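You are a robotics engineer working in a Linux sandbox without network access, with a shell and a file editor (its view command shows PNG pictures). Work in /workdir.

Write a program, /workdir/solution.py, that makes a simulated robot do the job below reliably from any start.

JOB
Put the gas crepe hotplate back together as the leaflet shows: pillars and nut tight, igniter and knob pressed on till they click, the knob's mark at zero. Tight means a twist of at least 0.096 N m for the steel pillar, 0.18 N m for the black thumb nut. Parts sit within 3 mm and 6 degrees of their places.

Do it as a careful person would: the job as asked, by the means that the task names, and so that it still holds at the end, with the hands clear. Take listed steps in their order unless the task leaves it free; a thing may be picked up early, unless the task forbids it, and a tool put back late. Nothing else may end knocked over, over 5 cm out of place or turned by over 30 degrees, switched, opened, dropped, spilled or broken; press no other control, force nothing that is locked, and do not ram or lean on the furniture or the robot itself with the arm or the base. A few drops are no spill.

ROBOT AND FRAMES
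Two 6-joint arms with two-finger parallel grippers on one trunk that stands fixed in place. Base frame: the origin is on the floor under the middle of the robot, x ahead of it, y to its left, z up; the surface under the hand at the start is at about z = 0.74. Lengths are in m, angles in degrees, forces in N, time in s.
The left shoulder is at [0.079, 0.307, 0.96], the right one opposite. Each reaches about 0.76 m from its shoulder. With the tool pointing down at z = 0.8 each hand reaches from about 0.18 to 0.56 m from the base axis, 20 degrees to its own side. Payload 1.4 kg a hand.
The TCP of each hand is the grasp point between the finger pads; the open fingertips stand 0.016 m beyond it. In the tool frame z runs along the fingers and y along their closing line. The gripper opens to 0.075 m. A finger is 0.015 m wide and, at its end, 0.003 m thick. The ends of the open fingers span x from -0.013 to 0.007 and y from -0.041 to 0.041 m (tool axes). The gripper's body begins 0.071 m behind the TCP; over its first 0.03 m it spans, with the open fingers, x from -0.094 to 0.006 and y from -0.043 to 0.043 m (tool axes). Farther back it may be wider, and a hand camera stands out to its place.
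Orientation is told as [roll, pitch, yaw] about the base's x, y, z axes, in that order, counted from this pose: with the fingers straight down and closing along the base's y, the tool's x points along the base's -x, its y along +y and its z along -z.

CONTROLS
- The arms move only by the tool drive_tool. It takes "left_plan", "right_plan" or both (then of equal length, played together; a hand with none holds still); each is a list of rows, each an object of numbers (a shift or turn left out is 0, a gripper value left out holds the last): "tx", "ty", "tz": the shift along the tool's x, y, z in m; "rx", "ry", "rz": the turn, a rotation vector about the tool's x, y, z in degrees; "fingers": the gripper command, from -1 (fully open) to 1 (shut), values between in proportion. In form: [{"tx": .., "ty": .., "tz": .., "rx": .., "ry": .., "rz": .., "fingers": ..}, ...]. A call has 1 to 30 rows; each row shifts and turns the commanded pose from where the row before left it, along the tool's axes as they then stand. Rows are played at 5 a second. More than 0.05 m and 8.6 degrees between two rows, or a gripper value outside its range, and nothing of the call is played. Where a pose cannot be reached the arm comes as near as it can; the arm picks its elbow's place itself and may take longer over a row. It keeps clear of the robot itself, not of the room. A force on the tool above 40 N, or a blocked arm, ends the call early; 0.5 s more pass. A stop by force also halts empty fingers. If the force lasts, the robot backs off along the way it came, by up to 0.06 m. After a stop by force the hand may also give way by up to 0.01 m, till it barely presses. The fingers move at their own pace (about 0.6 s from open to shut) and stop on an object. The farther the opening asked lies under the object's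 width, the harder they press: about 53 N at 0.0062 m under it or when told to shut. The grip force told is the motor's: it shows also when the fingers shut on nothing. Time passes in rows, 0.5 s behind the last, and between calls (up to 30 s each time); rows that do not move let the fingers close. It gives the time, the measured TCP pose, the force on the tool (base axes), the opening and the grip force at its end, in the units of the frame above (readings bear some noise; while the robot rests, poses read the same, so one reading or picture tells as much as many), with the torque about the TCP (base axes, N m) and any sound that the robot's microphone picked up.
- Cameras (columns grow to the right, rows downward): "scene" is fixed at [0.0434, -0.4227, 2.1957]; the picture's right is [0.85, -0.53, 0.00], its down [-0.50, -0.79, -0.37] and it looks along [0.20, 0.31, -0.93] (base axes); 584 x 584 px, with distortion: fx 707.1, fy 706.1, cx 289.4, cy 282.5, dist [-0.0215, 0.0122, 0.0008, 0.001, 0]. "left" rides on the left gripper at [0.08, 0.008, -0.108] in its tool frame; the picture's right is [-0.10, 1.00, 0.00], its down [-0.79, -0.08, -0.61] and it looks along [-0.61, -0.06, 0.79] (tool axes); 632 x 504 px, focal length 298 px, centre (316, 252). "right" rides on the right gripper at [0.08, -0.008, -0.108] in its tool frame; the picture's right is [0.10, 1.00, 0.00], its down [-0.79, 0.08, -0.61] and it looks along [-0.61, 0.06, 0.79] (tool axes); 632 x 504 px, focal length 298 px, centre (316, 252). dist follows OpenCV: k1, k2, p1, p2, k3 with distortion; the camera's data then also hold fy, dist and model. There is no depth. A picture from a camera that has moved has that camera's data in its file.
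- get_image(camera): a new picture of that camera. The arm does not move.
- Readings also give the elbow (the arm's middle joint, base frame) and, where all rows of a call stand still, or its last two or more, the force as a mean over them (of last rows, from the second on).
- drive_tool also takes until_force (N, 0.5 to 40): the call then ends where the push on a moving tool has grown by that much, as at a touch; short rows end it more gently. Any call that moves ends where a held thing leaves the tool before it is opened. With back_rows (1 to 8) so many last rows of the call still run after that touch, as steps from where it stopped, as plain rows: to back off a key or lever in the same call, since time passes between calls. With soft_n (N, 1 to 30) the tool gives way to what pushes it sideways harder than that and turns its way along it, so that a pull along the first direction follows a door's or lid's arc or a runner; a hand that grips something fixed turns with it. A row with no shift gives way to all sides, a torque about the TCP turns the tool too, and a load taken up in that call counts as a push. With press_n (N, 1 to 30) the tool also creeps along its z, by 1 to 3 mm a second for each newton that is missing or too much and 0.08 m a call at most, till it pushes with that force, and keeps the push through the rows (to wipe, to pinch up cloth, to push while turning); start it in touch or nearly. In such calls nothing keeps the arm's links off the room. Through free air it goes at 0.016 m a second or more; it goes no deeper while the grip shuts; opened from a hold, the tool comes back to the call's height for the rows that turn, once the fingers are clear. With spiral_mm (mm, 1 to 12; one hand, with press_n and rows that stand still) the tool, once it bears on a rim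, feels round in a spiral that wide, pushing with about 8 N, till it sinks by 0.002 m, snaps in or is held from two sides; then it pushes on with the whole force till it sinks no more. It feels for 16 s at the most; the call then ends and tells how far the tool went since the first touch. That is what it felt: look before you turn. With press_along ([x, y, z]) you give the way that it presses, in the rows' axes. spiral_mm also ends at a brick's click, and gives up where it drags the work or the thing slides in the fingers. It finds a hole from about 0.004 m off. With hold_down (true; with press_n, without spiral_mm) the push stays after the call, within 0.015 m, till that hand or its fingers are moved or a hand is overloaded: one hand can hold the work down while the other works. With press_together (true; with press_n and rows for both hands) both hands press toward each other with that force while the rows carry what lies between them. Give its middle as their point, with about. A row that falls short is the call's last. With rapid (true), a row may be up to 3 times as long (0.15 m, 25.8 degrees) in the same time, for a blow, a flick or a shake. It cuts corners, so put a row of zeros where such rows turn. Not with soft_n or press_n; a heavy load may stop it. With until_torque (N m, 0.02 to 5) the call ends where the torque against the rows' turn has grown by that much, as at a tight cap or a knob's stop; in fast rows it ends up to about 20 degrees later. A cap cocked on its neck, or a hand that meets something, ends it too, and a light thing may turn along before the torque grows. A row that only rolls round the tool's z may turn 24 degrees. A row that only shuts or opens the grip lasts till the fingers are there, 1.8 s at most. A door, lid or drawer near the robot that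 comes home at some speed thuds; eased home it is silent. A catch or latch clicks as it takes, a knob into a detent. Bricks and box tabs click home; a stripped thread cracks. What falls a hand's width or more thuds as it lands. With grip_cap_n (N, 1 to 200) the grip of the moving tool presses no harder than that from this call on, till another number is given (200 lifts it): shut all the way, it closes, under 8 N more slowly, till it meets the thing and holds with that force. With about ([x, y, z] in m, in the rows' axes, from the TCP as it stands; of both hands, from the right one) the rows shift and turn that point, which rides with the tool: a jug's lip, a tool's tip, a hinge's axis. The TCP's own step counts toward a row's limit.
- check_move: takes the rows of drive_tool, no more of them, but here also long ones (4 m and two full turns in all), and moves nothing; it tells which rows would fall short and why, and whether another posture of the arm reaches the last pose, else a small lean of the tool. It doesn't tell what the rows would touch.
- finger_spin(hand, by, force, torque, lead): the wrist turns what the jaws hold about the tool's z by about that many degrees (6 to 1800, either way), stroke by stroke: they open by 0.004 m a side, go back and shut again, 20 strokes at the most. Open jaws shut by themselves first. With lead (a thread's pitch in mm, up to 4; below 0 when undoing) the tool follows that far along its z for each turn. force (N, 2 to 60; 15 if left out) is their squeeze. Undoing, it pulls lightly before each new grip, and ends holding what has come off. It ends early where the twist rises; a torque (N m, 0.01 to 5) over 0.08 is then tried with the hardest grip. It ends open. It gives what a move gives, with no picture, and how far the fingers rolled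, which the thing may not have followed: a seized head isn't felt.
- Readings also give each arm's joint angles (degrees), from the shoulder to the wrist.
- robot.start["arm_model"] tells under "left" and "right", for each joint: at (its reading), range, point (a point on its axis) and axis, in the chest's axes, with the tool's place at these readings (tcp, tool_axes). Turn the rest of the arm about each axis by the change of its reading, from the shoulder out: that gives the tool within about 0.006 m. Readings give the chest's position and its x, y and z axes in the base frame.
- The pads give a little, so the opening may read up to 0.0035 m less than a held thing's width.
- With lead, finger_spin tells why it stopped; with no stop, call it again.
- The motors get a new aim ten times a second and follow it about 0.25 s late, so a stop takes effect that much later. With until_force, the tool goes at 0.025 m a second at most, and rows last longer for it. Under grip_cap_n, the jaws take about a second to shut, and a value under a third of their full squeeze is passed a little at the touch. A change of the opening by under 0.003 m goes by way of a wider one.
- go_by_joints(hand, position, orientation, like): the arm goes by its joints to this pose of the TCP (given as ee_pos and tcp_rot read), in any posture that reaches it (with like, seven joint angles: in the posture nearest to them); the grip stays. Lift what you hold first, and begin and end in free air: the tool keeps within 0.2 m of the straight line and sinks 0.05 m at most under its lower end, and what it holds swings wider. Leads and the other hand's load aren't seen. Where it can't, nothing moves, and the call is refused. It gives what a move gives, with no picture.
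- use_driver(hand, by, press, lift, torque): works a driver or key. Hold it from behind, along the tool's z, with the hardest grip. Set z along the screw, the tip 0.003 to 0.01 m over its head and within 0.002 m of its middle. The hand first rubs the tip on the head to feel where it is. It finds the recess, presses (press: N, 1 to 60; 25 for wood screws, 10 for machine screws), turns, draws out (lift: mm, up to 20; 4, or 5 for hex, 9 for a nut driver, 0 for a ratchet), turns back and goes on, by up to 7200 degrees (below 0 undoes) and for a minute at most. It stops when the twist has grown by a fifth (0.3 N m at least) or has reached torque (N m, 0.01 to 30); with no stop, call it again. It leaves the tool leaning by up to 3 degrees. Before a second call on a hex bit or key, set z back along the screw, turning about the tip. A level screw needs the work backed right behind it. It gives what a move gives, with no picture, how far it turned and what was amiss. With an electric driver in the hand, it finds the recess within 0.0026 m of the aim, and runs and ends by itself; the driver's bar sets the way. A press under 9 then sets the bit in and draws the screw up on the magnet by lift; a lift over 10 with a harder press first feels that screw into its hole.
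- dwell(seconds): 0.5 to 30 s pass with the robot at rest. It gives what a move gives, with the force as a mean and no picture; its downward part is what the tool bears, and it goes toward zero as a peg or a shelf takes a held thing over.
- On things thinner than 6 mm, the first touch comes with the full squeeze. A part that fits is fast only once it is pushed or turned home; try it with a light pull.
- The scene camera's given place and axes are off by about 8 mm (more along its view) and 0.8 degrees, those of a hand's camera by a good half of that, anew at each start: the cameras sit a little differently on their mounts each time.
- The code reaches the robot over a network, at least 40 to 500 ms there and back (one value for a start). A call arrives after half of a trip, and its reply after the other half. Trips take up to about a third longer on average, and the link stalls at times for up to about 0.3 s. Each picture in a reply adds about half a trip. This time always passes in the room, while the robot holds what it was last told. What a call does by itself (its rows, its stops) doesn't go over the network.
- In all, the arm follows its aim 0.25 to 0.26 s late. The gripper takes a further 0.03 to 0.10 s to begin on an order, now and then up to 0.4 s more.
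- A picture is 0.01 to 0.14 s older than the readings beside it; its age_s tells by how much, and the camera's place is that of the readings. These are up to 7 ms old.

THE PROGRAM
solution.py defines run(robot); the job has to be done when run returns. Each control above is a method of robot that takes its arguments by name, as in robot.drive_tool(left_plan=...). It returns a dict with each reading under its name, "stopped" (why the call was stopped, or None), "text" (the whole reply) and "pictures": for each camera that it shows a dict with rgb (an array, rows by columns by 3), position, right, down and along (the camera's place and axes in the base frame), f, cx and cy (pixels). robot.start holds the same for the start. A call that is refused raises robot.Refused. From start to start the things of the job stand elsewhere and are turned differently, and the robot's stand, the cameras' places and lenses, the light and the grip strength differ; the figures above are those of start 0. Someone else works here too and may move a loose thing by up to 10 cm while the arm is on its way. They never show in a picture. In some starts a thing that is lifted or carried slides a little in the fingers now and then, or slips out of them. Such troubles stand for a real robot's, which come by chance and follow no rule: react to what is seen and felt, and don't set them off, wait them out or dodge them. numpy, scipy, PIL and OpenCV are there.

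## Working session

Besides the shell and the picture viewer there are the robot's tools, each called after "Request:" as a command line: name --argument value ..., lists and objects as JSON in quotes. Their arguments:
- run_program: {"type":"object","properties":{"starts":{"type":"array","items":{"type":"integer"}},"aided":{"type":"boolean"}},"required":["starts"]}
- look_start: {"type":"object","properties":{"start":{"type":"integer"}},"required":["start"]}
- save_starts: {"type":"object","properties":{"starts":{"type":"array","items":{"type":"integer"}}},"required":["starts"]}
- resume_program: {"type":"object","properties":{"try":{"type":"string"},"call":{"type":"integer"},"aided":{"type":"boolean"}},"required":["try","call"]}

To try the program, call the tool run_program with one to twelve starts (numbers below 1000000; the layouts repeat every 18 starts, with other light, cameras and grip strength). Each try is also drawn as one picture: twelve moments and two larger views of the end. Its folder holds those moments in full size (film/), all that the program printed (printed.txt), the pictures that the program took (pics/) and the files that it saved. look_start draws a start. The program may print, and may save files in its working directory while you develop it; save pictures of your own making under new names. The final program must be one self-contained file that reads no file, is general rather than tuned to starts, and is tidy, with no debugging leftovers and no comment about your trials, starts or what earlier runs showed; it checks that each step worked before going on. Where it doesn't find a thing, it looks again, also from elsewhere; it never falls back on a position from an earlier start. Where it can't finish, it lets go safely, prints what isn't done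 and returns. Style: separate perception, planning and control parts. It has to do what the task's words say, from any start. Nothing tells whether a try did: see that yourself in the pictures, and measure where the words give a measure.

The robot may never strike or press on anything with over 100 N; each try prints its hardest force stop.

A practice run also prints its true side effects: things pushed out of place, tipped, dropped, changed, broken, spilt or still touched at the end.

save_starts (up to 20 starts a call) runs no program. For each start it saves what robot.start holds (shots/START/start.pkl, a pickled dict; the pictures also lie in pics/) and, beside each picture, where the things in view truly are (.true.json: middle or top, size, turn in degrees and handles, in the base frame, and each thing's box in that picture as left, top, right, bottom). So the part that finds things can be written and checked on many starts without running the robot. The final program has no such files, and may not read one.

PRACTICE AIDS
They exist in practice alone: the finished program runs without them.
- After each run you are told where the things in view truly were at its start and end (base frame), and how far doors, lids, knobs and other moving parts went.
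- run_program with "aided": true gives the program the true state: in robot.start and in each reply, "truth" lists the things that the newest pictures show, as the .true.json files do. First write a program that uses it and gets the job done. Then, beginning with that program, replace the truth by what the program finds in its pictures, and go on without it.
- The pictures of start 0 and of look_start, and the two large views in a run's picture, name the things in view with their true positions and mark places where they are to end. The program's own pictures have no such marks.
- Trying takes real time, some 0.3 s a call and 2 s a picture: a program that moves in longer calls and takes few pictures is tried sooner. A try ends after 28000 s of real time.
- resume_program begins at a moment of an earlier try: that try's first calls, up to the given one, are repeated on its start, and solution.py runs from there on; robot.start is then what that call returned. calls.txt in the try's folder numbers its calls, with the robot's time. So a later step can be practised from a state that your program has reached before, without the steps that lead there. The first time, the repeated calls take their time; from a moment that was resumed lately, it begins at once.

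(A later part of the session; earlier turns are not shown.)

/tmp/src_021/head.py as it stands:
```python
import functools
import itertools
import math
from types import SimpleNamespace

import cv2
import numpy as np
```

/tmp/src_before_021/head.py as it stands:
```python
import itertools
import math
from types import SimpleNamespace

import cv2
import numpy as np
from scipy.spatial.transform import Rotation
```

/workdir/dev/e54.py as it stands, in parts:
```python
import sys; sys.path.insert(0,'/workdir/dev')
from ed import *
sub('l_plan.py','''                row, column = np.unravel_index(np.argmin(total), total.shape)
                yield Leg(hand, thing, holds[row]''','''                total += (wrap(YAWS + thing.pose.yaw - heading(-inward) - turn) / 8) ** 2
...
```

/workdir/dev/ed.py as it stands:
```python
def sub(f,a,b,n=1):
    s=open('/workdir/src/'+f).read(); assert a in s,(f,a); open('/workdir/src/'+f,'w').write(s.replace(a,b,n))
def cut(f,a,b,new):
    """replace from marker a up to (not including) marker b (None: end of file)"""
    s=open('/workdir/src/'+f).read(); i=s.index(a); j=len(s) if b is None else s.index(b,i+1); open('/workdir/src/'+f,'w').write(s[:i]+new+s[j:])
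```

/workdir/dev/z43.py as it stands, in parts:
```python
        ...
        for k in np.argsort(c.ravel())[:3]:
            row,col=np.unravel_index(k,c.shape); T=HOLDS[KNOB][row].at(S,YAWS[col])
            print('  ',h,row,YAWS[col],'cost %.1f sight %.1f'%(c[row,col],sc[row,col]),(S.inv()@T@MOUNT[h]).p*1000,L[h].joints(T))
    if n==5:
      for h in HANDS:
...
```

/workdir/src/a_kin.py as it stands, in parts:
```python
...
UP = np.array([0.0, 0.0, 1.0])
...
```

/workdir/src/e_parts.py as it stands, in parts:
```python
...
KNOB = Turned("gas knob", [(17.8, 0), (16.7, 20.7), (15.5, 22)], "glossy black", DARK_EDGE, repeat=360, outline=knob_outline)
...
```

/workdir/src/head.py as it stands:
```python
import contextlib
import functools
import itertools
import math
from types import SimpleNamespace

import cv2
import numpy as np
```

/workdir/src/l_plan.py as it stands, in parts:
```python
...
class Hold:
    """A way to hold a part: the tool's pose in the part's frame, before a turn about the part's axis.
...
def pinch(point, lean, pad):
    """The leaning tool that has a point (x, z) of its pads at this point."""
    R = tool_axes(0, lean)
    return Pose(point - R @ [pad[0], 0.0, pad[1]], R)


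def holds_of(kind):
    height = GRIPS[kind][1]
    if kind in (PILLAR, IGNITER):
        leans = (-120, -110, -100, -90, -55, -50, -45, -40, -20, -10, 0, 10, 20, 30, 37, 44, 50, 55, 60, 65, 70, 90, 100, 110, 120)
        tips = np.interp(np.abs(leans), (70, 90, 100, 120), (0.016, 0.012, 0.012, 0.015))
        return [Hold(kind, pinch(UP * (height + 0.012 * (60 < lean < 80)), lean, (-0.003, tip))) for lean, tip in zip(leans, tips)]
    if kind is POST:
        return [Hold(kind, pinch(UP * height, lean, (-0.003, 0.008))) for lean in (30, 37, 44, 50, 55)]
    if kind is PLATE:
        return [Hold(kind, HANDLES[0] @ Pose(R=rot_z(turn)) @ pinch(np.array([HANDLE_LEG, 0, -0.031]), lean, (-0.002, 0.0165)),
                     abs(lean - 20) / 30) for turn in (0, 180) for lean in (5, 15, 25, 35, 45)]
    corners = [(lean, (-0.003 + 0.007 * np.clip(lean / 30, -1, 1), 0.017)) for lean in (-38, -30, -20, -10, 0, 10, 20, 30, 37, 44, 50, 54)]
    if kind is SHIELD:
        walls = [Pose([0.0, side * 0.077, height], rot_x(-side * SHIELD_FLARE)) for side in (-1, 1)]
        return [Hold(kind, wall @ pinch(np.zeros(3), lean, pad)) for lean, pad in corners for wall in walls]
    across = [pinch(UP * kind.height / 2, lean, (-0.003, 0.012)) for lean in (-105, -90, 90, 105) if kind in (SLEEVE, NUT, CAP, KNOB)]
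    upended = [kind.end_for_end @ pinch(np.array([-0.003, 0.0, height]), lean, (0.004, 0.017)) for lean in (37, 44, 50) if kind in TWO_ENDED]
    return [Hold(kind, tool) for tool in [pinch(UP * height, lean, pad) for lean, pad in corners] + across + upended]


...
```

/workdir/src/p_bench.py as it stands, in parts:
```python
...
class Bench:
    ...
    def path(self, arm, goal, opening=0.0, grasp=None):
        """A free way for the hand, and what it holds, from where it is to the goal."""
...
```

```bash
cd /workdir/dev; cat > /tmp/e2.py <<'E'
import sys; sys.path.insert(0,'/workdir/dev')
from ed import *
sub('l_plan.py','''    return [Hold(kind, tool) for tool in [pinch(UP * height, lean, pad) for lean, pad in corners] + across + upended]''','''    aside = [Hold(kind, pinch(UP * (height + 0.003), lean, (-0.011, 0.016)), 1.0) for lean in (8, 12, 16, 20) if kind is KNOB]
    return [Hold(kind, tool) for tool in [pinch(UP * height, lean, pad) for lean, pad in corners] + across + upended] + aside''')
E
python3 /tmp/e2.py; sed -i 's/if n==5:/if n==-5:/; s/\[:3\]:/[:2]:/' z43.py; sed -i 's/^            row,col=np.unravel/            if not np.isfinite(c.ravel()[k]): continue\n            row,col=np.unravel/' z43.py; sed -i "s/L\[h\].joints(T))$/'g%.1f o%.1f'%(r.space.gaps(gripper_balls(.047),[T])[0][0]*1000,own_gaps(h,gripper_balls(.047),[T])[0]*1000))/" z43.py;  python3 z43.py 5 0 1 3 4 6 11 17; cat /tmp/p14_old_?.txt | cut -c1-60
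```

```text
5 [250.8 135.  781.1]
   right 5 0 cost 36.0 sight 34.1 [-101.1   -7.8  115.7] g4.7 o6.5
   right 5 350 cost 36.3 sight 34.0 [-100.9    9.8  115.7] g4.7 o2.4
0 [283.5  71.2 780.5]
   left 0 70 cost 9.0 sight 4.0 [ -5.2   8.6 159.9] g4.7 o2.3
   left 1 70 cost 9.0 sight 5.3 [-12.6 -11.6 159.3] g3.1 o5.0
   right 2 300 cost 12.1 sight 8.2 [-26.4  30.1 153.9] g4.1 o3.6
   right 3 310 cost 15.5 sight 13.2 [-45.9  42.5 144.5] g3.2 o4.9
1 [285.3 177.4 780.8]
   left 0 290 cost 6.5 sight 2.0 [  9.5  -3.2 159.9] g4.7 o7.8
   left 1 290 cost 7.7 sight 2.9 [  2.2  17.  159.3] g3.1 o10.2
   right 10 240 cost 14.6 sight 8.9 [ 65.7 129.4  28.7] g1.4 o4.2
   right 11 240 cost 17.5 sight 12.4 [ 66.3 130.5  18.5] g3.9 o2.9
3 [397.9  25.9 781. ]
   left 7 180 cost 1.7 sight 0.1 [128.2  -7.8  76.5] g5.4 o74.9
   left 8 170 cost 3.1 sight 1.6 [132.4 -31.3  60.3] g5.4 o66.2
   right 7 180 cost 1.7 sight 0.1 [128.4   7.8  76.9] g5.4 o74.9
   right 8 170 cost 3.1 sight 1.6 [135.4 -15.9  60.7] g5.4 o66.2
4 [338.  -21.7 782.7]
   left 7 180 cost 1.7 sight 0.1 [128.2  -7.8  76.5] g5.4 o15.0
   left 22 180 cost 3.3 sight 0.0 [127.8  -7.8  94.6] g2.4 o19.7
   right 7 180 cost 1.7 sight 0.1 [128.4   7.8  76.9] g5.4 o15.0
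   right 22 180 cost 3.3 sight 0.0 [127.9   7.8  95. ] g2.4 o19.7
6 [314.2 190.2 781.8]
   left 0 290 cost 5.6 sight 2.0 [  9.5  -3.2 159.9] g4.7 o41.5
   left 1 290 cost 6.0 sight 2.9 [  2.2  17.  159.3] g3.1 o43.5
   right 9 220 cost 11.7 sight 4.8 [103.6  97.1  43.7] g3.3 o-4.0
   right 10 230 cost 12.2 sight 8.9 [ 87.2 116.1  28.7] g4.6 o7.3
11 [306.7  69.9 782. ]
   left 0 60 cost 7.1 sight 3.8 [ -3.6   9.3 159.9] g4.7 o12.5
   left 0 70 cost 7.6 sight 4.0 [ -5.2   8.6 159.9] g4.7 o26.9
   right 1 320 cost 8.6 sight 6.1 [-16.5   3.6 159.7] g4.9 o3.2
   right 1 310 cost 9.9 sight 5.9 [-15.6   6.4 159.7] g4.9 o11.4
17 [395.6 -92.5 782. ]
   left 7 180 cost 1.7 sight 0.1 [128.2  -7.8  76.5] g5.4 o72.0
   left 8 190 cost 3.1 sight 1.6 [135.1  15.9  60.3] g5.4 o64.4
   right 7 180 cost 1.7 sight 0.1 [128.4   7.8  76.9] g5.4 o72.0
   right 8 190 cost 3.1 sight 1.6 [132.7  31.3  60.7] g5.4 o64.4
0 pil:l10/10(0.3)[140@20,100@37] pil:l0/0(0.0)[200@0,115@30]
1 pil:l0/0(0.0)[200@10,50@50] pil:l0/0(0.0)[200@0,75@50] pil
2 pil:l70/70(49.0)[-,-] pil:l30/30(2.1)[95@37,40@50] pil:l20
3 pil:l44/44(8.0)[60@44,55@50] pil:l0/0(0.0)[200@10,85@37] p
4 pil:l37/37(3.8)[70@37,95@37] pil:l0/0(0.0)[200@0,145@20] p
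5 pil:l0/0(0.0)[200@0,70@37] pil:l10/10(0.2)[200@0,95@37] pi
9 pil:r30/30(3.4)[85@44,85@37] pil:l0/0(0.0)[200@0,135@20] p
10 pil:l30/30(1.8)[85@37,55@44] pil:l0/0(0.0)[200@0,95@37] p
11 pil:l20/20(0.7)[130@30,75@37] pil:l0/0(0.0)[200@0,100@30]
12 pil:l10/10(0.2)[155@20,15@65] pil:l0/0(0.0)[200@0,55@50] 
13 pil:r37/37(3.8)[15@55,90@44] pil:l10/10(0.4)[145@30,150@2
14 pil:l30/30(1.6)[100@30,65@44] pil:l0/0(0.0)[200@0,85@37] 
```

```bash
cd /workdir; ls; ls dev | head -100; wc -l src/*.py; cat dev/mode.py; cat dev/build.py; cat dev/exE.py
```

```text
dev
pics
runs
shots
solution.py
src
start0
view
build.py
common.py
d1.py
d2.py
d3.py
d4.py
data.py
e1.py
e2.py
e3.py
e4.py
e40.py
e5.py
e50.py
e51.py
e52.py
e53.py
e54.py
e6.py
ed.py
ex1.py
ex2.py
ex3.py
exA.py
exB.py
exC.py
exD.py
exE.py
exF.py
exG.py
exlib.py
f.sh
fake.py
fake2.py
fing.py
fing2.py
fit1.py
g1.pkl
g1.py
g2.py
g3.pkl
g3.py
g4.py
g5.py
g6.py
geo0.py
geo1.py
geo2.py
geo3.py
geo4.py
geo5.py
geo6.py
geo7.py
geo8.py
geo9.py
k1.py
k2.py
kin.py
kin0.py
lay.py
layouts.py
lg.py
load.py
mode.py
names.py
notes.py
p1.py
p10.py
p11.py
p12.py
p13.py
p14.py
p15.py
p16.py
p17.py
p18.py
p19.py
p2.py
p20.py
p3.py
p4.py
p5.py
p6.py
p7.py
p8.py
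p9.py
pnp0.py
pnp1.py
prep.py
pv.py
q1.py
q2.py
q3.py
q4.py
r1.py
r2.py
r3.py
rec.py
replay.py
s1.py
   228 src/a_kin.py
   250 src/b_vision.py
   122 src/c_shapes.py
   203 src/d_calib.py
   235 src/e_parts.py
   361 src/f_find.py
    70 src/g_track.py
     9 src/head.py
   190 src/k_space.py
   332 src/l_plan.py
   187 src/m_motion.py
   268 src/p_bench.py
   468 src/q_hand.py
   218 src/r_job.py
  3141 total
def MODE(job,B):
    x,y=B.p[:2]*1000; kind=None
    if math.hypot(x-491,y+22)<16: kind=CAP if x<492 else NUT
    if math.hypot(x-454,y-69)<13: kind=KNOB if x<454 else CAP
    if kind:
        try: dev_flip(job,kind)
        except Setback as s:
            dbg('!! flip',s)
            try: job.recover(s)
            except Setback as s: dbg('!! flip recover',s)
import sys,glob
parts=['/workdir/src/head.py']+sorted(glob.glob('/workdir/src/[a-y]_*.py'))+['/workdir/dev/'+a for a in sys.argv[1:]]
open('/workdir/solution.py','w').write('\n\n'.join(open(p).read().strip('\n')+'\n' for p in parts))
np.set_printoptions(precision=1,suppress=True,linewidth=200)
DBG=SimpleNamespace(robot=None,f=None,k=0,truth=[],skip=[],loose=[],failed=[],limit=3100)
def dbg(*a,view=None,things=()):
    tag=''
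    if view is not None:
        DBG.k+=1; tag='#%d'%DBG.k
        im=cv2.resize(view.rgb.astype(np.uint8),None,fx=2,fy=2,interpolation=cv2.INTER_CUBIC)
        for t in things:
            uv=view.project(t.pose.apply(t.kind.outline(t.pose.inv().apply(view.camera.p)).points))
            for u,ok in zip(uv,view.shows(uv)):
                if np.abs(u).max()<3000: cv2.circle(im,tuple(int(x) for x in np.rint(((u+.5)*2-.5)*8)),8,(0,255,0) if ok else (255,0,255),-1,cv2.LINE_AA,3)
        os.makedirs('dbg',exist_ok=True); cv2.imwrite('dbg/%03d.jpg'%DBG.k,im[...,::-1],[1,88])
        DBG.robot.note(k=DBG.k,tag=a[0],camera=(view.camera.p,view.camera.R),mount=(view.mount.p,view.mount.R),things=[(t.kind.name,t.pose.p,t.pose.R) for t in things])
    print(DBG.robot.n,'%.0fs'%DBG.robot.t,*[np.round(np.array(x,float),2).tolist() if isinstance(x,list) else x for x in a],tag,file=DBG.f,flush=True)
def tru(bench,thing):
    """estimate minus truth (mm), both relative to the body"""
    T=DBG.robot.truth; B=[t for t in T if t['name']=='hotplate body'] or [t for t in DBG.robot.start.get('truth',[]) if t['name']=='hotplate body']
    L=[t for t in T if t['name']==thing.kind.name]
    if not B or not L: return ''
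    R=rot_z(B[0]['yaw']+90); b=bench.calibration.body
    shift=b.p-(np.r_[B[0]['centre'][:2],.74]+R@[.0205,0,0])
    t=min(L,key=lambda t:length(np.array(t['centre'])+shift-thing.middle))
    return 'tru %s T%d Y%d z%.0f'%((thing.middle-shift-t['centre'])*1000,t['tilt'],t['yaw'],t['foot_top_z'][0]*1000-740)
def dev_plan(job):
    b=job.bench; B=b.calibration.body
    dbg('survey',len(b.things),'table %.1f'%(b.table*1000),B.p*1000,'%.1f'%B.yaw,' '.join('%s %.2f'%(t.kind.name.split()[-1][:3],t.merit) for t in b.things))
    pickle.dump((B.p,B.R,[(t.kind.name,t.pose.p,t.pose.R,t.merit) for t in b.things],b.border,b.calibration.x),open('found.pkl','wb'))
    MODE(job,B)
def run(robot):
    import traceback
    robot=DBG.robot=Rec(robot); DBG.f=open('trace.txt','w'); job=Job(robot)
    try: job.work(); print("done",robot.t,DBG.failed)
    except Exception as e: dbg(traceback.format_exc()); print('FAIL',robot.t,repr(e))
def dev_flip(job,kind):
    b=job.bench; hands=job.hands; th=min([t for t in b.things if t.kind is kind],key=lambda t:abs(reach_to(t.pose.p)-.4))
    for step in range(2):
        r=Route(b.linkages,th,b.calibration.body@SEATS[kind][0],b.space,b.border); hand=nearest_hand(th.pose.p)
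        spots=free_spots(LYING_ROOM,r.space,b.border,[hand],4); up=[Pose(s)@kind.end_for_end for s in spots]; legs=[]
        if step==0:
            upc=np.min([r.costs(hand,p) for p in up],0)
            for s,turn in itertools.product(spots,range(0,360,30)):
                pose=laid(kind,s,turn); there=r.costs(hand,pose); leg=best_leg(hand,th,pose,r.picks[hand],there)
                leg.cost+=best_leg(hand,Thing(kind,pose),pose,there,upc).cost; legs.append(leg)
        else: legs=[best_leg(hand,th,p,r.picks[hand],r.costs(hand,p)) for p in up]
        leg=min(legs,key=lambda l:l.cost); dbg('== FLIP',kind.name,hand,leg.cost,leg.goal.p*1000)
        if not np.isfinite(leg.cost): return
        hands.pick(leg); goal=hands.place(leg.goal,False); hands.release(); th.pose=goal
    b.find_anew(th)
```

```bash
cd /workdir; cat src/l_plan.py
```

```text
# ======================================================================================
# Planning: holds, and the legs by which a part gets to its seat
# ======================================================================================

YAWS = np.arange(0, 360, 10)
STAGING_COST, DRAG_COST, TROUBLE_COST = 2.5, 10.0, 3.0
STROKE_REACH, BODY_SHIFT = 0.705, 0.041
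SHIELD_FLARE, LYING_ROOM = 8.0, 0.033

# For each kind: the width between the pads, the height of the fingertips over its foot, and the grip force.
GRIPS = {PILLAR: (0.018, 0.040, 42), IGNITER: (0.016, 0.031, 30), SLEEVE: (0.025, 0.005, 35), NUT: (0.027, 0.0065, 40),
         CAP: (0.0255, 0.004, 35), KNOB: (0.035, 0.006, 35), BURNER: (0.0355, 0.0118, 200), SHIELD: (0.005, 0.006, 200),
         PLATE: (0.005, None, 200), POST: (0.012, 0.022, 200), NOZZLE: (0.024, 0.004, 15)}

# For each kind, over its seat: the top of its peg, and a height that it gets under only by going on.
FITS = {PILLAR: (0.010, 0.0065), IGNITER: (0.012, 0.006), SHIELD: (0.054, 0.009), SLEEVE: (0.0505, 0.004), BURNER: (0.0305, 0.004),
        NUT: (0.012, 0.008), CAP: (0.009, 0.004), PLATE: (0.007, 0.007), KNOB: (0.012, 0.006)}


class Hold:
    """A way to hold a part: the tool's pose in the part's frame, before a turn about the part's axis.

    A hold that drags has the shut fingers lying on the part's top."""

    def __init__(self, kind, tool, cost=0.0, drags=False):
        self.kind, self.tool, self.cost, self.drags = kind, tool, cost, drags
        self.width, _, self.force = GRIPS[kind]
        self.opening = 0.0 if drags else self.width + (0.014 if kind in (SHIELD, PLATE) else 0.012)

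    def at(self, pose, yaw):
        return pose @ Pose(R=rot_z(yaw)) @ self.tool

    @property
    def blindness(self):
        """The cost of seeing a small part from the side, where its distance is hard to tell, or a tall one end on."""
        slant = angle_between(self.tool.R @ -MOUNT["left"].p, -UP)
        end_on = max(18 - slant, 0) * (self.kind in (PILLAR, IGNITER))
        return (max(slant - 64, end_on) / 7.5) ** 2 if isinstance(self.kind, Turned) else 0.0

    def way_out(self, pose, yaw):
        """The direction in which the open fingers come off the part."""
        return pose.R @ rot_z(yaw) @ HANDLES[0].R[:, 2] if self.kind is PLATE else UP


def pinch(point, lean, pad):
    """The leaning tool that has a point (x, z) of its pads at this point."""
    R = tool_axes(0, lean)
    return Pose(point - R @ [pad[0], 0.0, pad[1]], R)


def holds_of(kind):
    height = GRIPS[kind][1]
    if kind in (PILLAR, IGNITER):
        leans = (-120, -110, -100, -90, -55, -50, -45, -40, -20, -10, 0, 10, 20, 30, 37, 44, 50, 55, 60, 65, 70, 90, 100, 110, 120)
        tips = np.interp(np.abs(leans), (70, 90, 100, 120), (0.016, 0.012, 0.012, 0.015))
        return [Hold(kind, pinch(UP * (height + 0.012 * (60 < lean < 80)), lean, (-0.003, tip))) for lean, tip in zip(leans, tips)]
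    if kind is POST:
        return [Hold(kind, pinch(UP * height, lean, (-0.003, 0.008))) for lean in (30, 37, 44, 50, 55)]
    if kind is PLATE:
        return [Hold(kind, HANDLES[0] @ Pose(R=rot_z(turn)) @ pinch(np.array([HANDLE_LEG, 0, -0.031]), lean, (-0.002, 0.0165)),
                     abs(lean - 20) / 30) for turn in (0, 180) for lean in (5, 15, 25, 35, 45)]
    corners = [(lean, (-0.003 + 0.007 * np.clip(lean / 30, -1, 1), 0.017)) for lean in (-38, -30, -20, -10, 0, 10, 20, 30, 37, 44, 50, 54)]
    if kind is SHIELD:
        walls = [Pose([0.0, side * 0.077, height], rot_x(-side * SHIELD_FLARE)) for side in (-1, 1)]
        return [Hold(kind, wall @ pinch(np.zeros(3), lean, pad)) for lean, pad in corners for wall in walls]
    across = [pinch(UP * kind.height / 2, lean, (-0.003, 0.012)) for lean in (-105, -90, 90, 105) if kind in (SLEEVE, NUT, CAP, KNOB)]
    upended = [kind.end_for_end @ pinch(np.array([-0.003, 0.0, height]), lean, (0.004, 0.017)) for lean in (37, 44, 50) if kind in TWO_ENDED]
    aside = [Hold(kind, pinch(UP * (height + 0.003), lean, (-0.011, 0.016)), 1.0) for lean in (8, 12, 16, 20) if kind is KNOB]
    return [Hold(kind, tool) for tool in [pinch(UP * height, lean, pad) for lean, pad in corners] + across + upended] + aside


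def drags_of(kind):
    """The shut fingers, hooked over the far edge of a part's top or into its bore: this reaches farther than any pinch."""
    edge, top = (HUB_RADIUS, HUB_TOP) if kind is BURNER else (kind.profile[-1][0], kind.height)
    hooks = [(edge, 0.007, 0.0), (edge, 0.003, 4.0)] + [(0.006, 0.0, 12.0)] * (kind in (SLEEVE, BURNER))
    holds = []
    for (far, overhang, cost), lean, roll in itertools.product(hooks, (42, 48, 53, 57, 60, 63, 65), (-90, 90)):
        R = tool_axes(0, lean) @ rot_z(roll)
        underside = [-0.003, -math.copysign(0.0037, R[2, 1]), 0.016 - overhang / math.sin(math.radians(lean))]
        holds.append(Hold(kind, Pose([far, 0.0, top] - R @ underside, R), cost, drags=True))
    return holds


HOLDS = {kind: holds_of(kind) for kind in GRIPS}
DRAGS = {kind: drags_of(kind) for kind in (SLEEVE, BURNER, NUT, CAP, KNOB)}


def tool_costs(linkage, tools, balls, space, rises=(0.0, 0.02, 0.045), lift=0.015):
    """How awkward it is to bring the tool down to each pose, the last lift of the way straight; infinite where it cannot be done.

    An elbow that is nearly straight is dear, because the motors then sense forces that are not there."""
    leans = np.array([angle_between(tool.R[:, 2], -UP) for tool in tools])
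    margins = np.array([linkage.margin(linkage.joints(tool)) if lean < 72 else 0 for tool, lean in zip(tools, leans)])
    costs, good = np.full(len(tools), math.inf), np.nonzero(margins > 1.5)[0]
    if len(good):
        tools = [tools[k] for k in good]
        lifted = np.array([linkage.joints(tool.raised(lift)) for tool in tools])
        margins = np.minimum(margins[good], [linkage.margin(q) for q in lifted])
        bends = np.minimum(lifted[:, 2], [linkage.joints(tool)[2] for tool in tools])
        gap, floor = (np.reshape(gaps, (len(good), -1)).min(1) for gaps in space.gaps(balls, [t.raised(z) for t in tools for z in rises]))
        low = np.array([space.table + 0.008 - (tool.apply(HAND_BALLS[:, :3])[:, 2] - HAND_BALLS[:, 3]).min() for tool in tools])
        own = own_gaps(linkage.hand, balls, tools)
        terms = [leans[good] / 35, (14 - margins) / 9, (LEAST_BEND + 3 - bends) / 3, (0.008 - gap) / 0.004, low / 0.004, (0.012 - own) / 0.008]
        total = np.sum(np.maximum(terms, 0) ** 2, 0) + [TROUBLE_COST * space.troubles(linkage.hand, tool) for tool in tools]
        costs[good] = np.where((gap > 0.001) & (floor > 0.0012) & (margins > 0.8) & (own > -0.004), total, math.inf)
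    return costs


def levelled(pose):
    """The pose of a lying round part, rolled so that its y axis is level."""
    y = unit(np.cross(UP, pose.R[:, 2]))
    return Pose(pose.p, np.c_[np.cross(y, pose.R[:, 2]), y, pose.R[:, 2]]) if pose.lies else pose


def hold_costs(linkage, holds, pose, space, lift=0.015):
    """The cost of each hold, at each yaw, on a part with this pose."""
    kind, costs = holds[0].kind, np.full((len(holds), len(YAWS)), math.inf)
    step = 180 if pose.lies or kind in (PLATE, NOZZLE) else 60 if kind is BURNER and not holds[0].drags else 10
    if length((pose.p - arm_base(linkage.hand))[:2]) < 0.77 + kind.radius:
        for row, hold in enumerate(holds):
            tools = [hold.at(pose, yaw) for yaw in YAWS[::step // 10]]
            balls = gripper_balls(hold.opening, None if hold.drags or kind is POST else hold.width)
            costs[row, ::step // 10] = hold.cost + tool_costs(linkage, tools, balls, space, lift=lift)
    return costs


class Leg:
    """One carry of a part by one hand, to its seat or to a stop on the table."""

    def __init__(self, hand, thing, hold, yaw, goal, cost):
        self.hand, self.thing, self.hold, self.yaw, self.goal, self.cost, self.final = hand, thing, hold, yaw, goal, cost, False


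def steps_of(thing):
    """How many of the yaws it takes till a part looks the same again; a fallen knob's mark is not known."""
    return max(1, thing.kind.repeat // 10) if thing.pose.tilt < 45 else 1


def best_leg(hand, thing, goal, first, second):
    """The leg by the cheapest hold that suits the tables of costs at both of its ends."""
    period = steps_of(thing)
    first, second = (costs.reshape(len(costs), -1, period) for costs in (first, second))
    total = first.min(1) + second.min(1)
    row, offset = np.unravel_index(np.argmin(total), total.shape)
    pick, place = (YAWS[np.argmin(costs[row, :, offset]) * period + offset] for costs in (first, second))
    return Leg(hand, thing, HOLDS[thing.kind][row], pick, goal @ Pose(R=rot_z(place - pick)), total[row, offset])


def free_spots(radius, space, border, hands, count):
    """Places on the table, well apart, where a part can be left between two legs."""
    points = np.array([(x, y, space.table) for x in np.arange(0.26, 0.72, 0.02) for y in np.arange(-0.7, 0.7, 0.02)])
    room = np.min([thing.distance(points + UP * 0.004) for thing in space.things], 0) - radius
    room = np.minimum(room, [depth_within(border, point) - radius for point in points])
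    reach = np.max([np.linalg.norm((points - arm_base(hand))[:, :2], axis=1) for hand in hands], 0)
    worth = np.where((room > 0.012) & (reach < 0.68), np.minimum(room, 0.06) - 0.25 * np.abs(reach - 0.45), -math.inf)
    spots = []
    while len(spots) < count and np.isfinite(worth.max()):
        spots.append(points[np.argmax(worth)])
        worth[np.linalg.norm(points - spots[-1], axis=1) < 0.05] = -math.inf
    return spots


def plan_put_down(linkage, kind, in_tool, opening, space, border):
    """A free place on the table for a held part, standing if that can be done; None if there is none."""
    standing = [Pose(spot, rot_z(yaw)) for spot in free_spots(kind.radius, space, border, [linkage.hand], 24) for yaw in YAWS]
    lying = [laid(kind, spot, yaw) @ Pose(R=rot_z(roll)) for spot in free_spots(LYING_ROOM, space, border, [linkage.hand], 4)
             for yaw in YAWS[::3] for roll in YAWS if isinstance(kind, Turned)]
    for poses in filter(None, (standing, lying)):
        costs = tool_costs(linkage, [pose @ in_tool.inv() for pose in poses], gripper_balls(opening), space)
        if np.isfinite(costs.min()):
            return poses[int(np.argmin(costs))]
    return None


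class Route:
    """The ways in which one part can get from where it is to a seat."""

    def __init__(self, linkages, thing, seat, space, border):
        thing.pose = levelled(thing.pose)
        self.linkages, self.thing, self.seat, self.space, self.border = linkages, thing, seat, space.without(thing), border
        self.picks = {hand: self.costs(hand, thing.pose) for hand in HANDS}
        self.places = {hand: self.costs(hand, seat, FITS[thing.kind][0] + 0.005) + self.sight_costs(hand) for hand in HANDS}

    def sight_costs(self, hand):
        """What each hold costs in sight at the seat.

        The plate is watched by the other hand, so its handle on that side is dearer; with the knob, the camera must stay off the plate."""
        kind, seat = self.thing.kind, self.seat
        costs = np.array([[hold.blindness] for hold in HOLDS[kind]])
        if kind not in (PLATE, KNOB):
            return costs
        tools = [[hold.at(seat, yaw) for yaw in YAWS] for hold in HOLDS[kind]]
        if kind is PLATE:
            return 6.0 * np.array([[SIDE[hand] * (tool.p - seat.p)[1] < 0 for tool in row] for row in tools])
        outward = np.array([[(seat.inv() @ tool @ MOUNT[hand]).p[0] for tool in row] for row in tools])
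        return costs + (np.maximum(0.045 - outward, 0) / 0.025) ** 2

    def costs(self, hand, pose, lift=0.015):
        return hold_costs(self.linkages[hand], HOLDS[self.thing.kind], pose, self.space, lift)

    def direct(self):
        for hand in HANDS:
            leg = best_leg(hand, self.thing, self.seat, self.picks[hand], self.places[hand])
            leg.final = True
            if self.thing.kind is KNOB and self.thing.pose.tilt > 45:
                leg.cost = math.inf
            yield leg

    def staged(self, first, second):
        """Legs that stand the part on the table, from where the second hand takes it on."""
        thing = self.thing
        for spot in free_spots(thing.kind.radius, self.space, self.border, (first, second), 8):
            stops = {hand: self.costs(hand, Pose(spot)) for hand in {first, second}}
            for steps in range(steps_of(thing)):
                there, onward = (np.roll(stops[hand], -steps, 1) for hand in (first, second))
                leg = best_leg(first, thing, Pose(spot, rot_z(10 * steps)), self.picks[first], there)
                leg.cost += STAGING_COST + best_leg(second, thing, self.seat, onward, self.places[second]).cost
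                yield leg

    def relaid(self, hand):
        """Legs that lay a fallen part on its side elsewhere, from where it can be stood up."""
        thing, kind = self.thing, self.thing.kind
        spots = free_spots(LYING_ROOM, self.space, self.border, [hand], 8)
        standing = np.min([self.costs(hand, Pose(spot)) for spot in spots] or [self.places[hand]], 0)
        for spot, turn in itertools.product(spots, range(0, 360, 30)):
            pose = laid(kind, spot, turn)
            there = self.costs(hand, pose)
            leg = best_leg(hand, thing, pose, self.picks[hand], there)
            leg.cost += 2 * STAGING_COST + best_leg(hand, thing, pose, there, standing).cost
            yield leg

    def dragged(self, hand):
        """Legs that draw a far part nearer."""
        thing, linkage, holds = self.thing, self.linkages[hand], DRAGS[self.thing.kind]
        inward = (arm_base(hand) - thing.pose.p)[:2]
        first = hold_costs(linkage, holds, thing.pose, self.space) if length(inward) > 0.68 else np.full(1, math.inf)
        for turn, way in itertools.product((0, -25, 25), (0.055, 0.03)) if np.isfinite(first.min()) else ():
            goal = thing.pose.shifted(bearing(heading(inward) + turn) * way)
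            lane = np.linspace(thing.pose.p, goal.p, 6)[1:] + UP * 0.005
            if all(other.distance(lane).min() > thing.kind.radius + 0.004 for other in self.space.things):
                total = np.max([first] + [hold_costs(linkage, holds, thing.pose.blend(goal, share), self.space) for share in (0.5, 1.0)], 0)
                total += (wrap(YAWS + thing.pose.yaw - heading(-inward) - turn) / 8) ** 2
                row, column = np.unravel_index(np.argmin(total), total.shape)
                yield Leg(hand, thing, holds[row], YAWS[column], goal, DRAG_COST + total[row, column] / 4 + abs(turn) / 20 - 20 * way)

    def first_leg(self):
        """The first leg of the cheapest way, or None."""
        thing, legs = self.thing, list(self.direct())

        def dearer_than(cost):
            return min(leg.cost for leg in legs) > cost

        for first, second in itertools.product(HANDS, HANDS):
            if dearer_than(self.picks[first].min() + self.places[second].min() + STAGING_COST + 1):
                legs += self.staged(first, second)
        if np.isfinite(min(costs.min() for costs in self.places.values())):
            for hand in HANDS:
                if thing.pose.tilt > 45 and dearer_than(self.picks[hand].min() + 2 * STAGING_COST + 6):
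                    legs += self.relaid(hand)
            if thing.pose.tilt < 45 and thing.kind in DRAGS and min(costs.min() for costs in self.picks.values()) > 6:
                legs += self.dragged(nearest_hand(thing.pose.p))
        best = min(legs, key=lambda leg: leg.cost)
        return best if np.isfinite(best.cost) else None


def plan_stroke(linkage, kind, pose, space):
    """The hold with the widest free swing about a part's axis: its worth, itself, and the yaws at which its strokes begin and end."""
    options = []
    for hold in HOLDS[kind]:
        balls = gripper_balls(hold.opening)
        costs = tool_costs(linkage, [hold.at(pose, yaw) for yaw in range(0, 360, 5)], balls, space, (0.0,), 0.005)
        free = costs < min(costs.min() + 1.6, 1e9)
        for start in np.nonzero(free & ~np.roll(free, 1))[0]:
            run = int(np.argmin(np.roll(free, -start))) - 1
            middle, half = 5 * start + 2.5 * run, min(2.5 * run, 100)
            if run > 2:
                options.append((math.log(half) - 0.25 * costs.min() - 0.06 * hold.blindness, hold, middle + half, middle - half))
    return max(options, key=lambda option: option[0], default=None)


def reach_to(point):
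    return min(length((point - arm_base(hand))[:2]) for hand in HANDS)


def plan_body_shift(linkages, body, space):
    """The leg that slides the body, by its post, so that its farthest stud can be worked on; None if there is no need or way."""
    stud = max(((body @ seat).p for seat in SEATS[PILLAR]), key=reach_to)
    if reach_to(stud) < STROKE_REACH:
        return None
    rim = body.apply(np.concatenate([solid.corners for solid in BODY.solids[1:5]]) * [1, 1, 0] + UP * 0.01)
    others = [thing for thing in space.things if thing.kind is not BODY]
    shifts = [bearing(a) * BODY_SHIFT * share for a in range(130, 231, 5) for share in (1.0, 0.85, 0.7)]
    post = Thing(POST, body.raised(PAN_FLOOR))
    post.seat = Pose(UP * PAN_FLOOR)
    for shift in sorted(shifts, key=lambda shift: reach_to(stud + shift)):
        if all(other.distance(rim + shift * share).min() > 0.005 for other in others for share in (0.5, 0.75, 1.0)):
            hand = nearest_hand(stud + shift)
            costs = hold_costs(linkages[hand], HOLDS[POST], post.pose, space) + np.abs(wrap(YAWS + body.yaw - heading(-shift))) / 20
            row, column = np.unravel_index(np.argmin(costs), costs.shape)
            if np.isfinite(costs[row, column]):
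                return Leg(hand, post, HOLDS[POST][row], YAWS[column], post.pose.shifted(shift), costs[row, column])
    return None


def plan_burner_turn(linkages, burner, turn, space):
    """The leg that turns the seated burner by so many degrees, held across one of its nozzles; None if there is no way."""
    legs = []
    for hand, point in itertools.product(HANDS, NOZZLES):
        spoke = Pose(point, rot_z(heading(point)))
        nozzle, goal = Thing(NOZZLE, burner.pose @ spoke), burner.pose @ Pose(R=rot_z(turn)) @ spoke
        nozzle.seat = burner.seat @ spoke
        costs = sum(hold_costs(linkages[hand], HOLDS[NOZZLE], pose, space.without(burner)) for pose in (nozzle.pose, goal))
        row, column = np.unravel_index(np.argmin(costs), costs.shape)
        legs.append(Leg(hand, nozzle, HOLDS[NOZZLE][row], YAWS[column], goal, costs[row, column]))
    return min((leg for leg in legs if np.isfinite(leg.cost)), key=lambda leg: leg.cost, default=None)


class Hunt:
    """Where a hidden peg may be, given the covariance (square mm) of the aim and the places at which a part did not go on."""

    OFFSETS = np.array([(x, y, 0.0) for x in np.arange(-7, 7.1, 0.4) for y in np.arange(-7, 7.1, 0.4)]) / 1000

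    def __init__(self, covariance):
        offsets = self.OFFSETS[:, :2] * 1000
        self.belief = (1 + (offsets @ np.linalg.inv(covariance) * offsets).sum(1) / 3) ** -2.5

    def nearness(self, offset):
        return np.exp(-(np.linalg.norm(self.OFFSETS - offset, axis=1) / 0.0011) ** 3)

    def next_after(self, miss):
        self.belief *= 1 - 0.85 * self.nearness(miss)
        return max(self.OFFSETS, key=lambda offset: self.belief @ self.nearness(offset))
```

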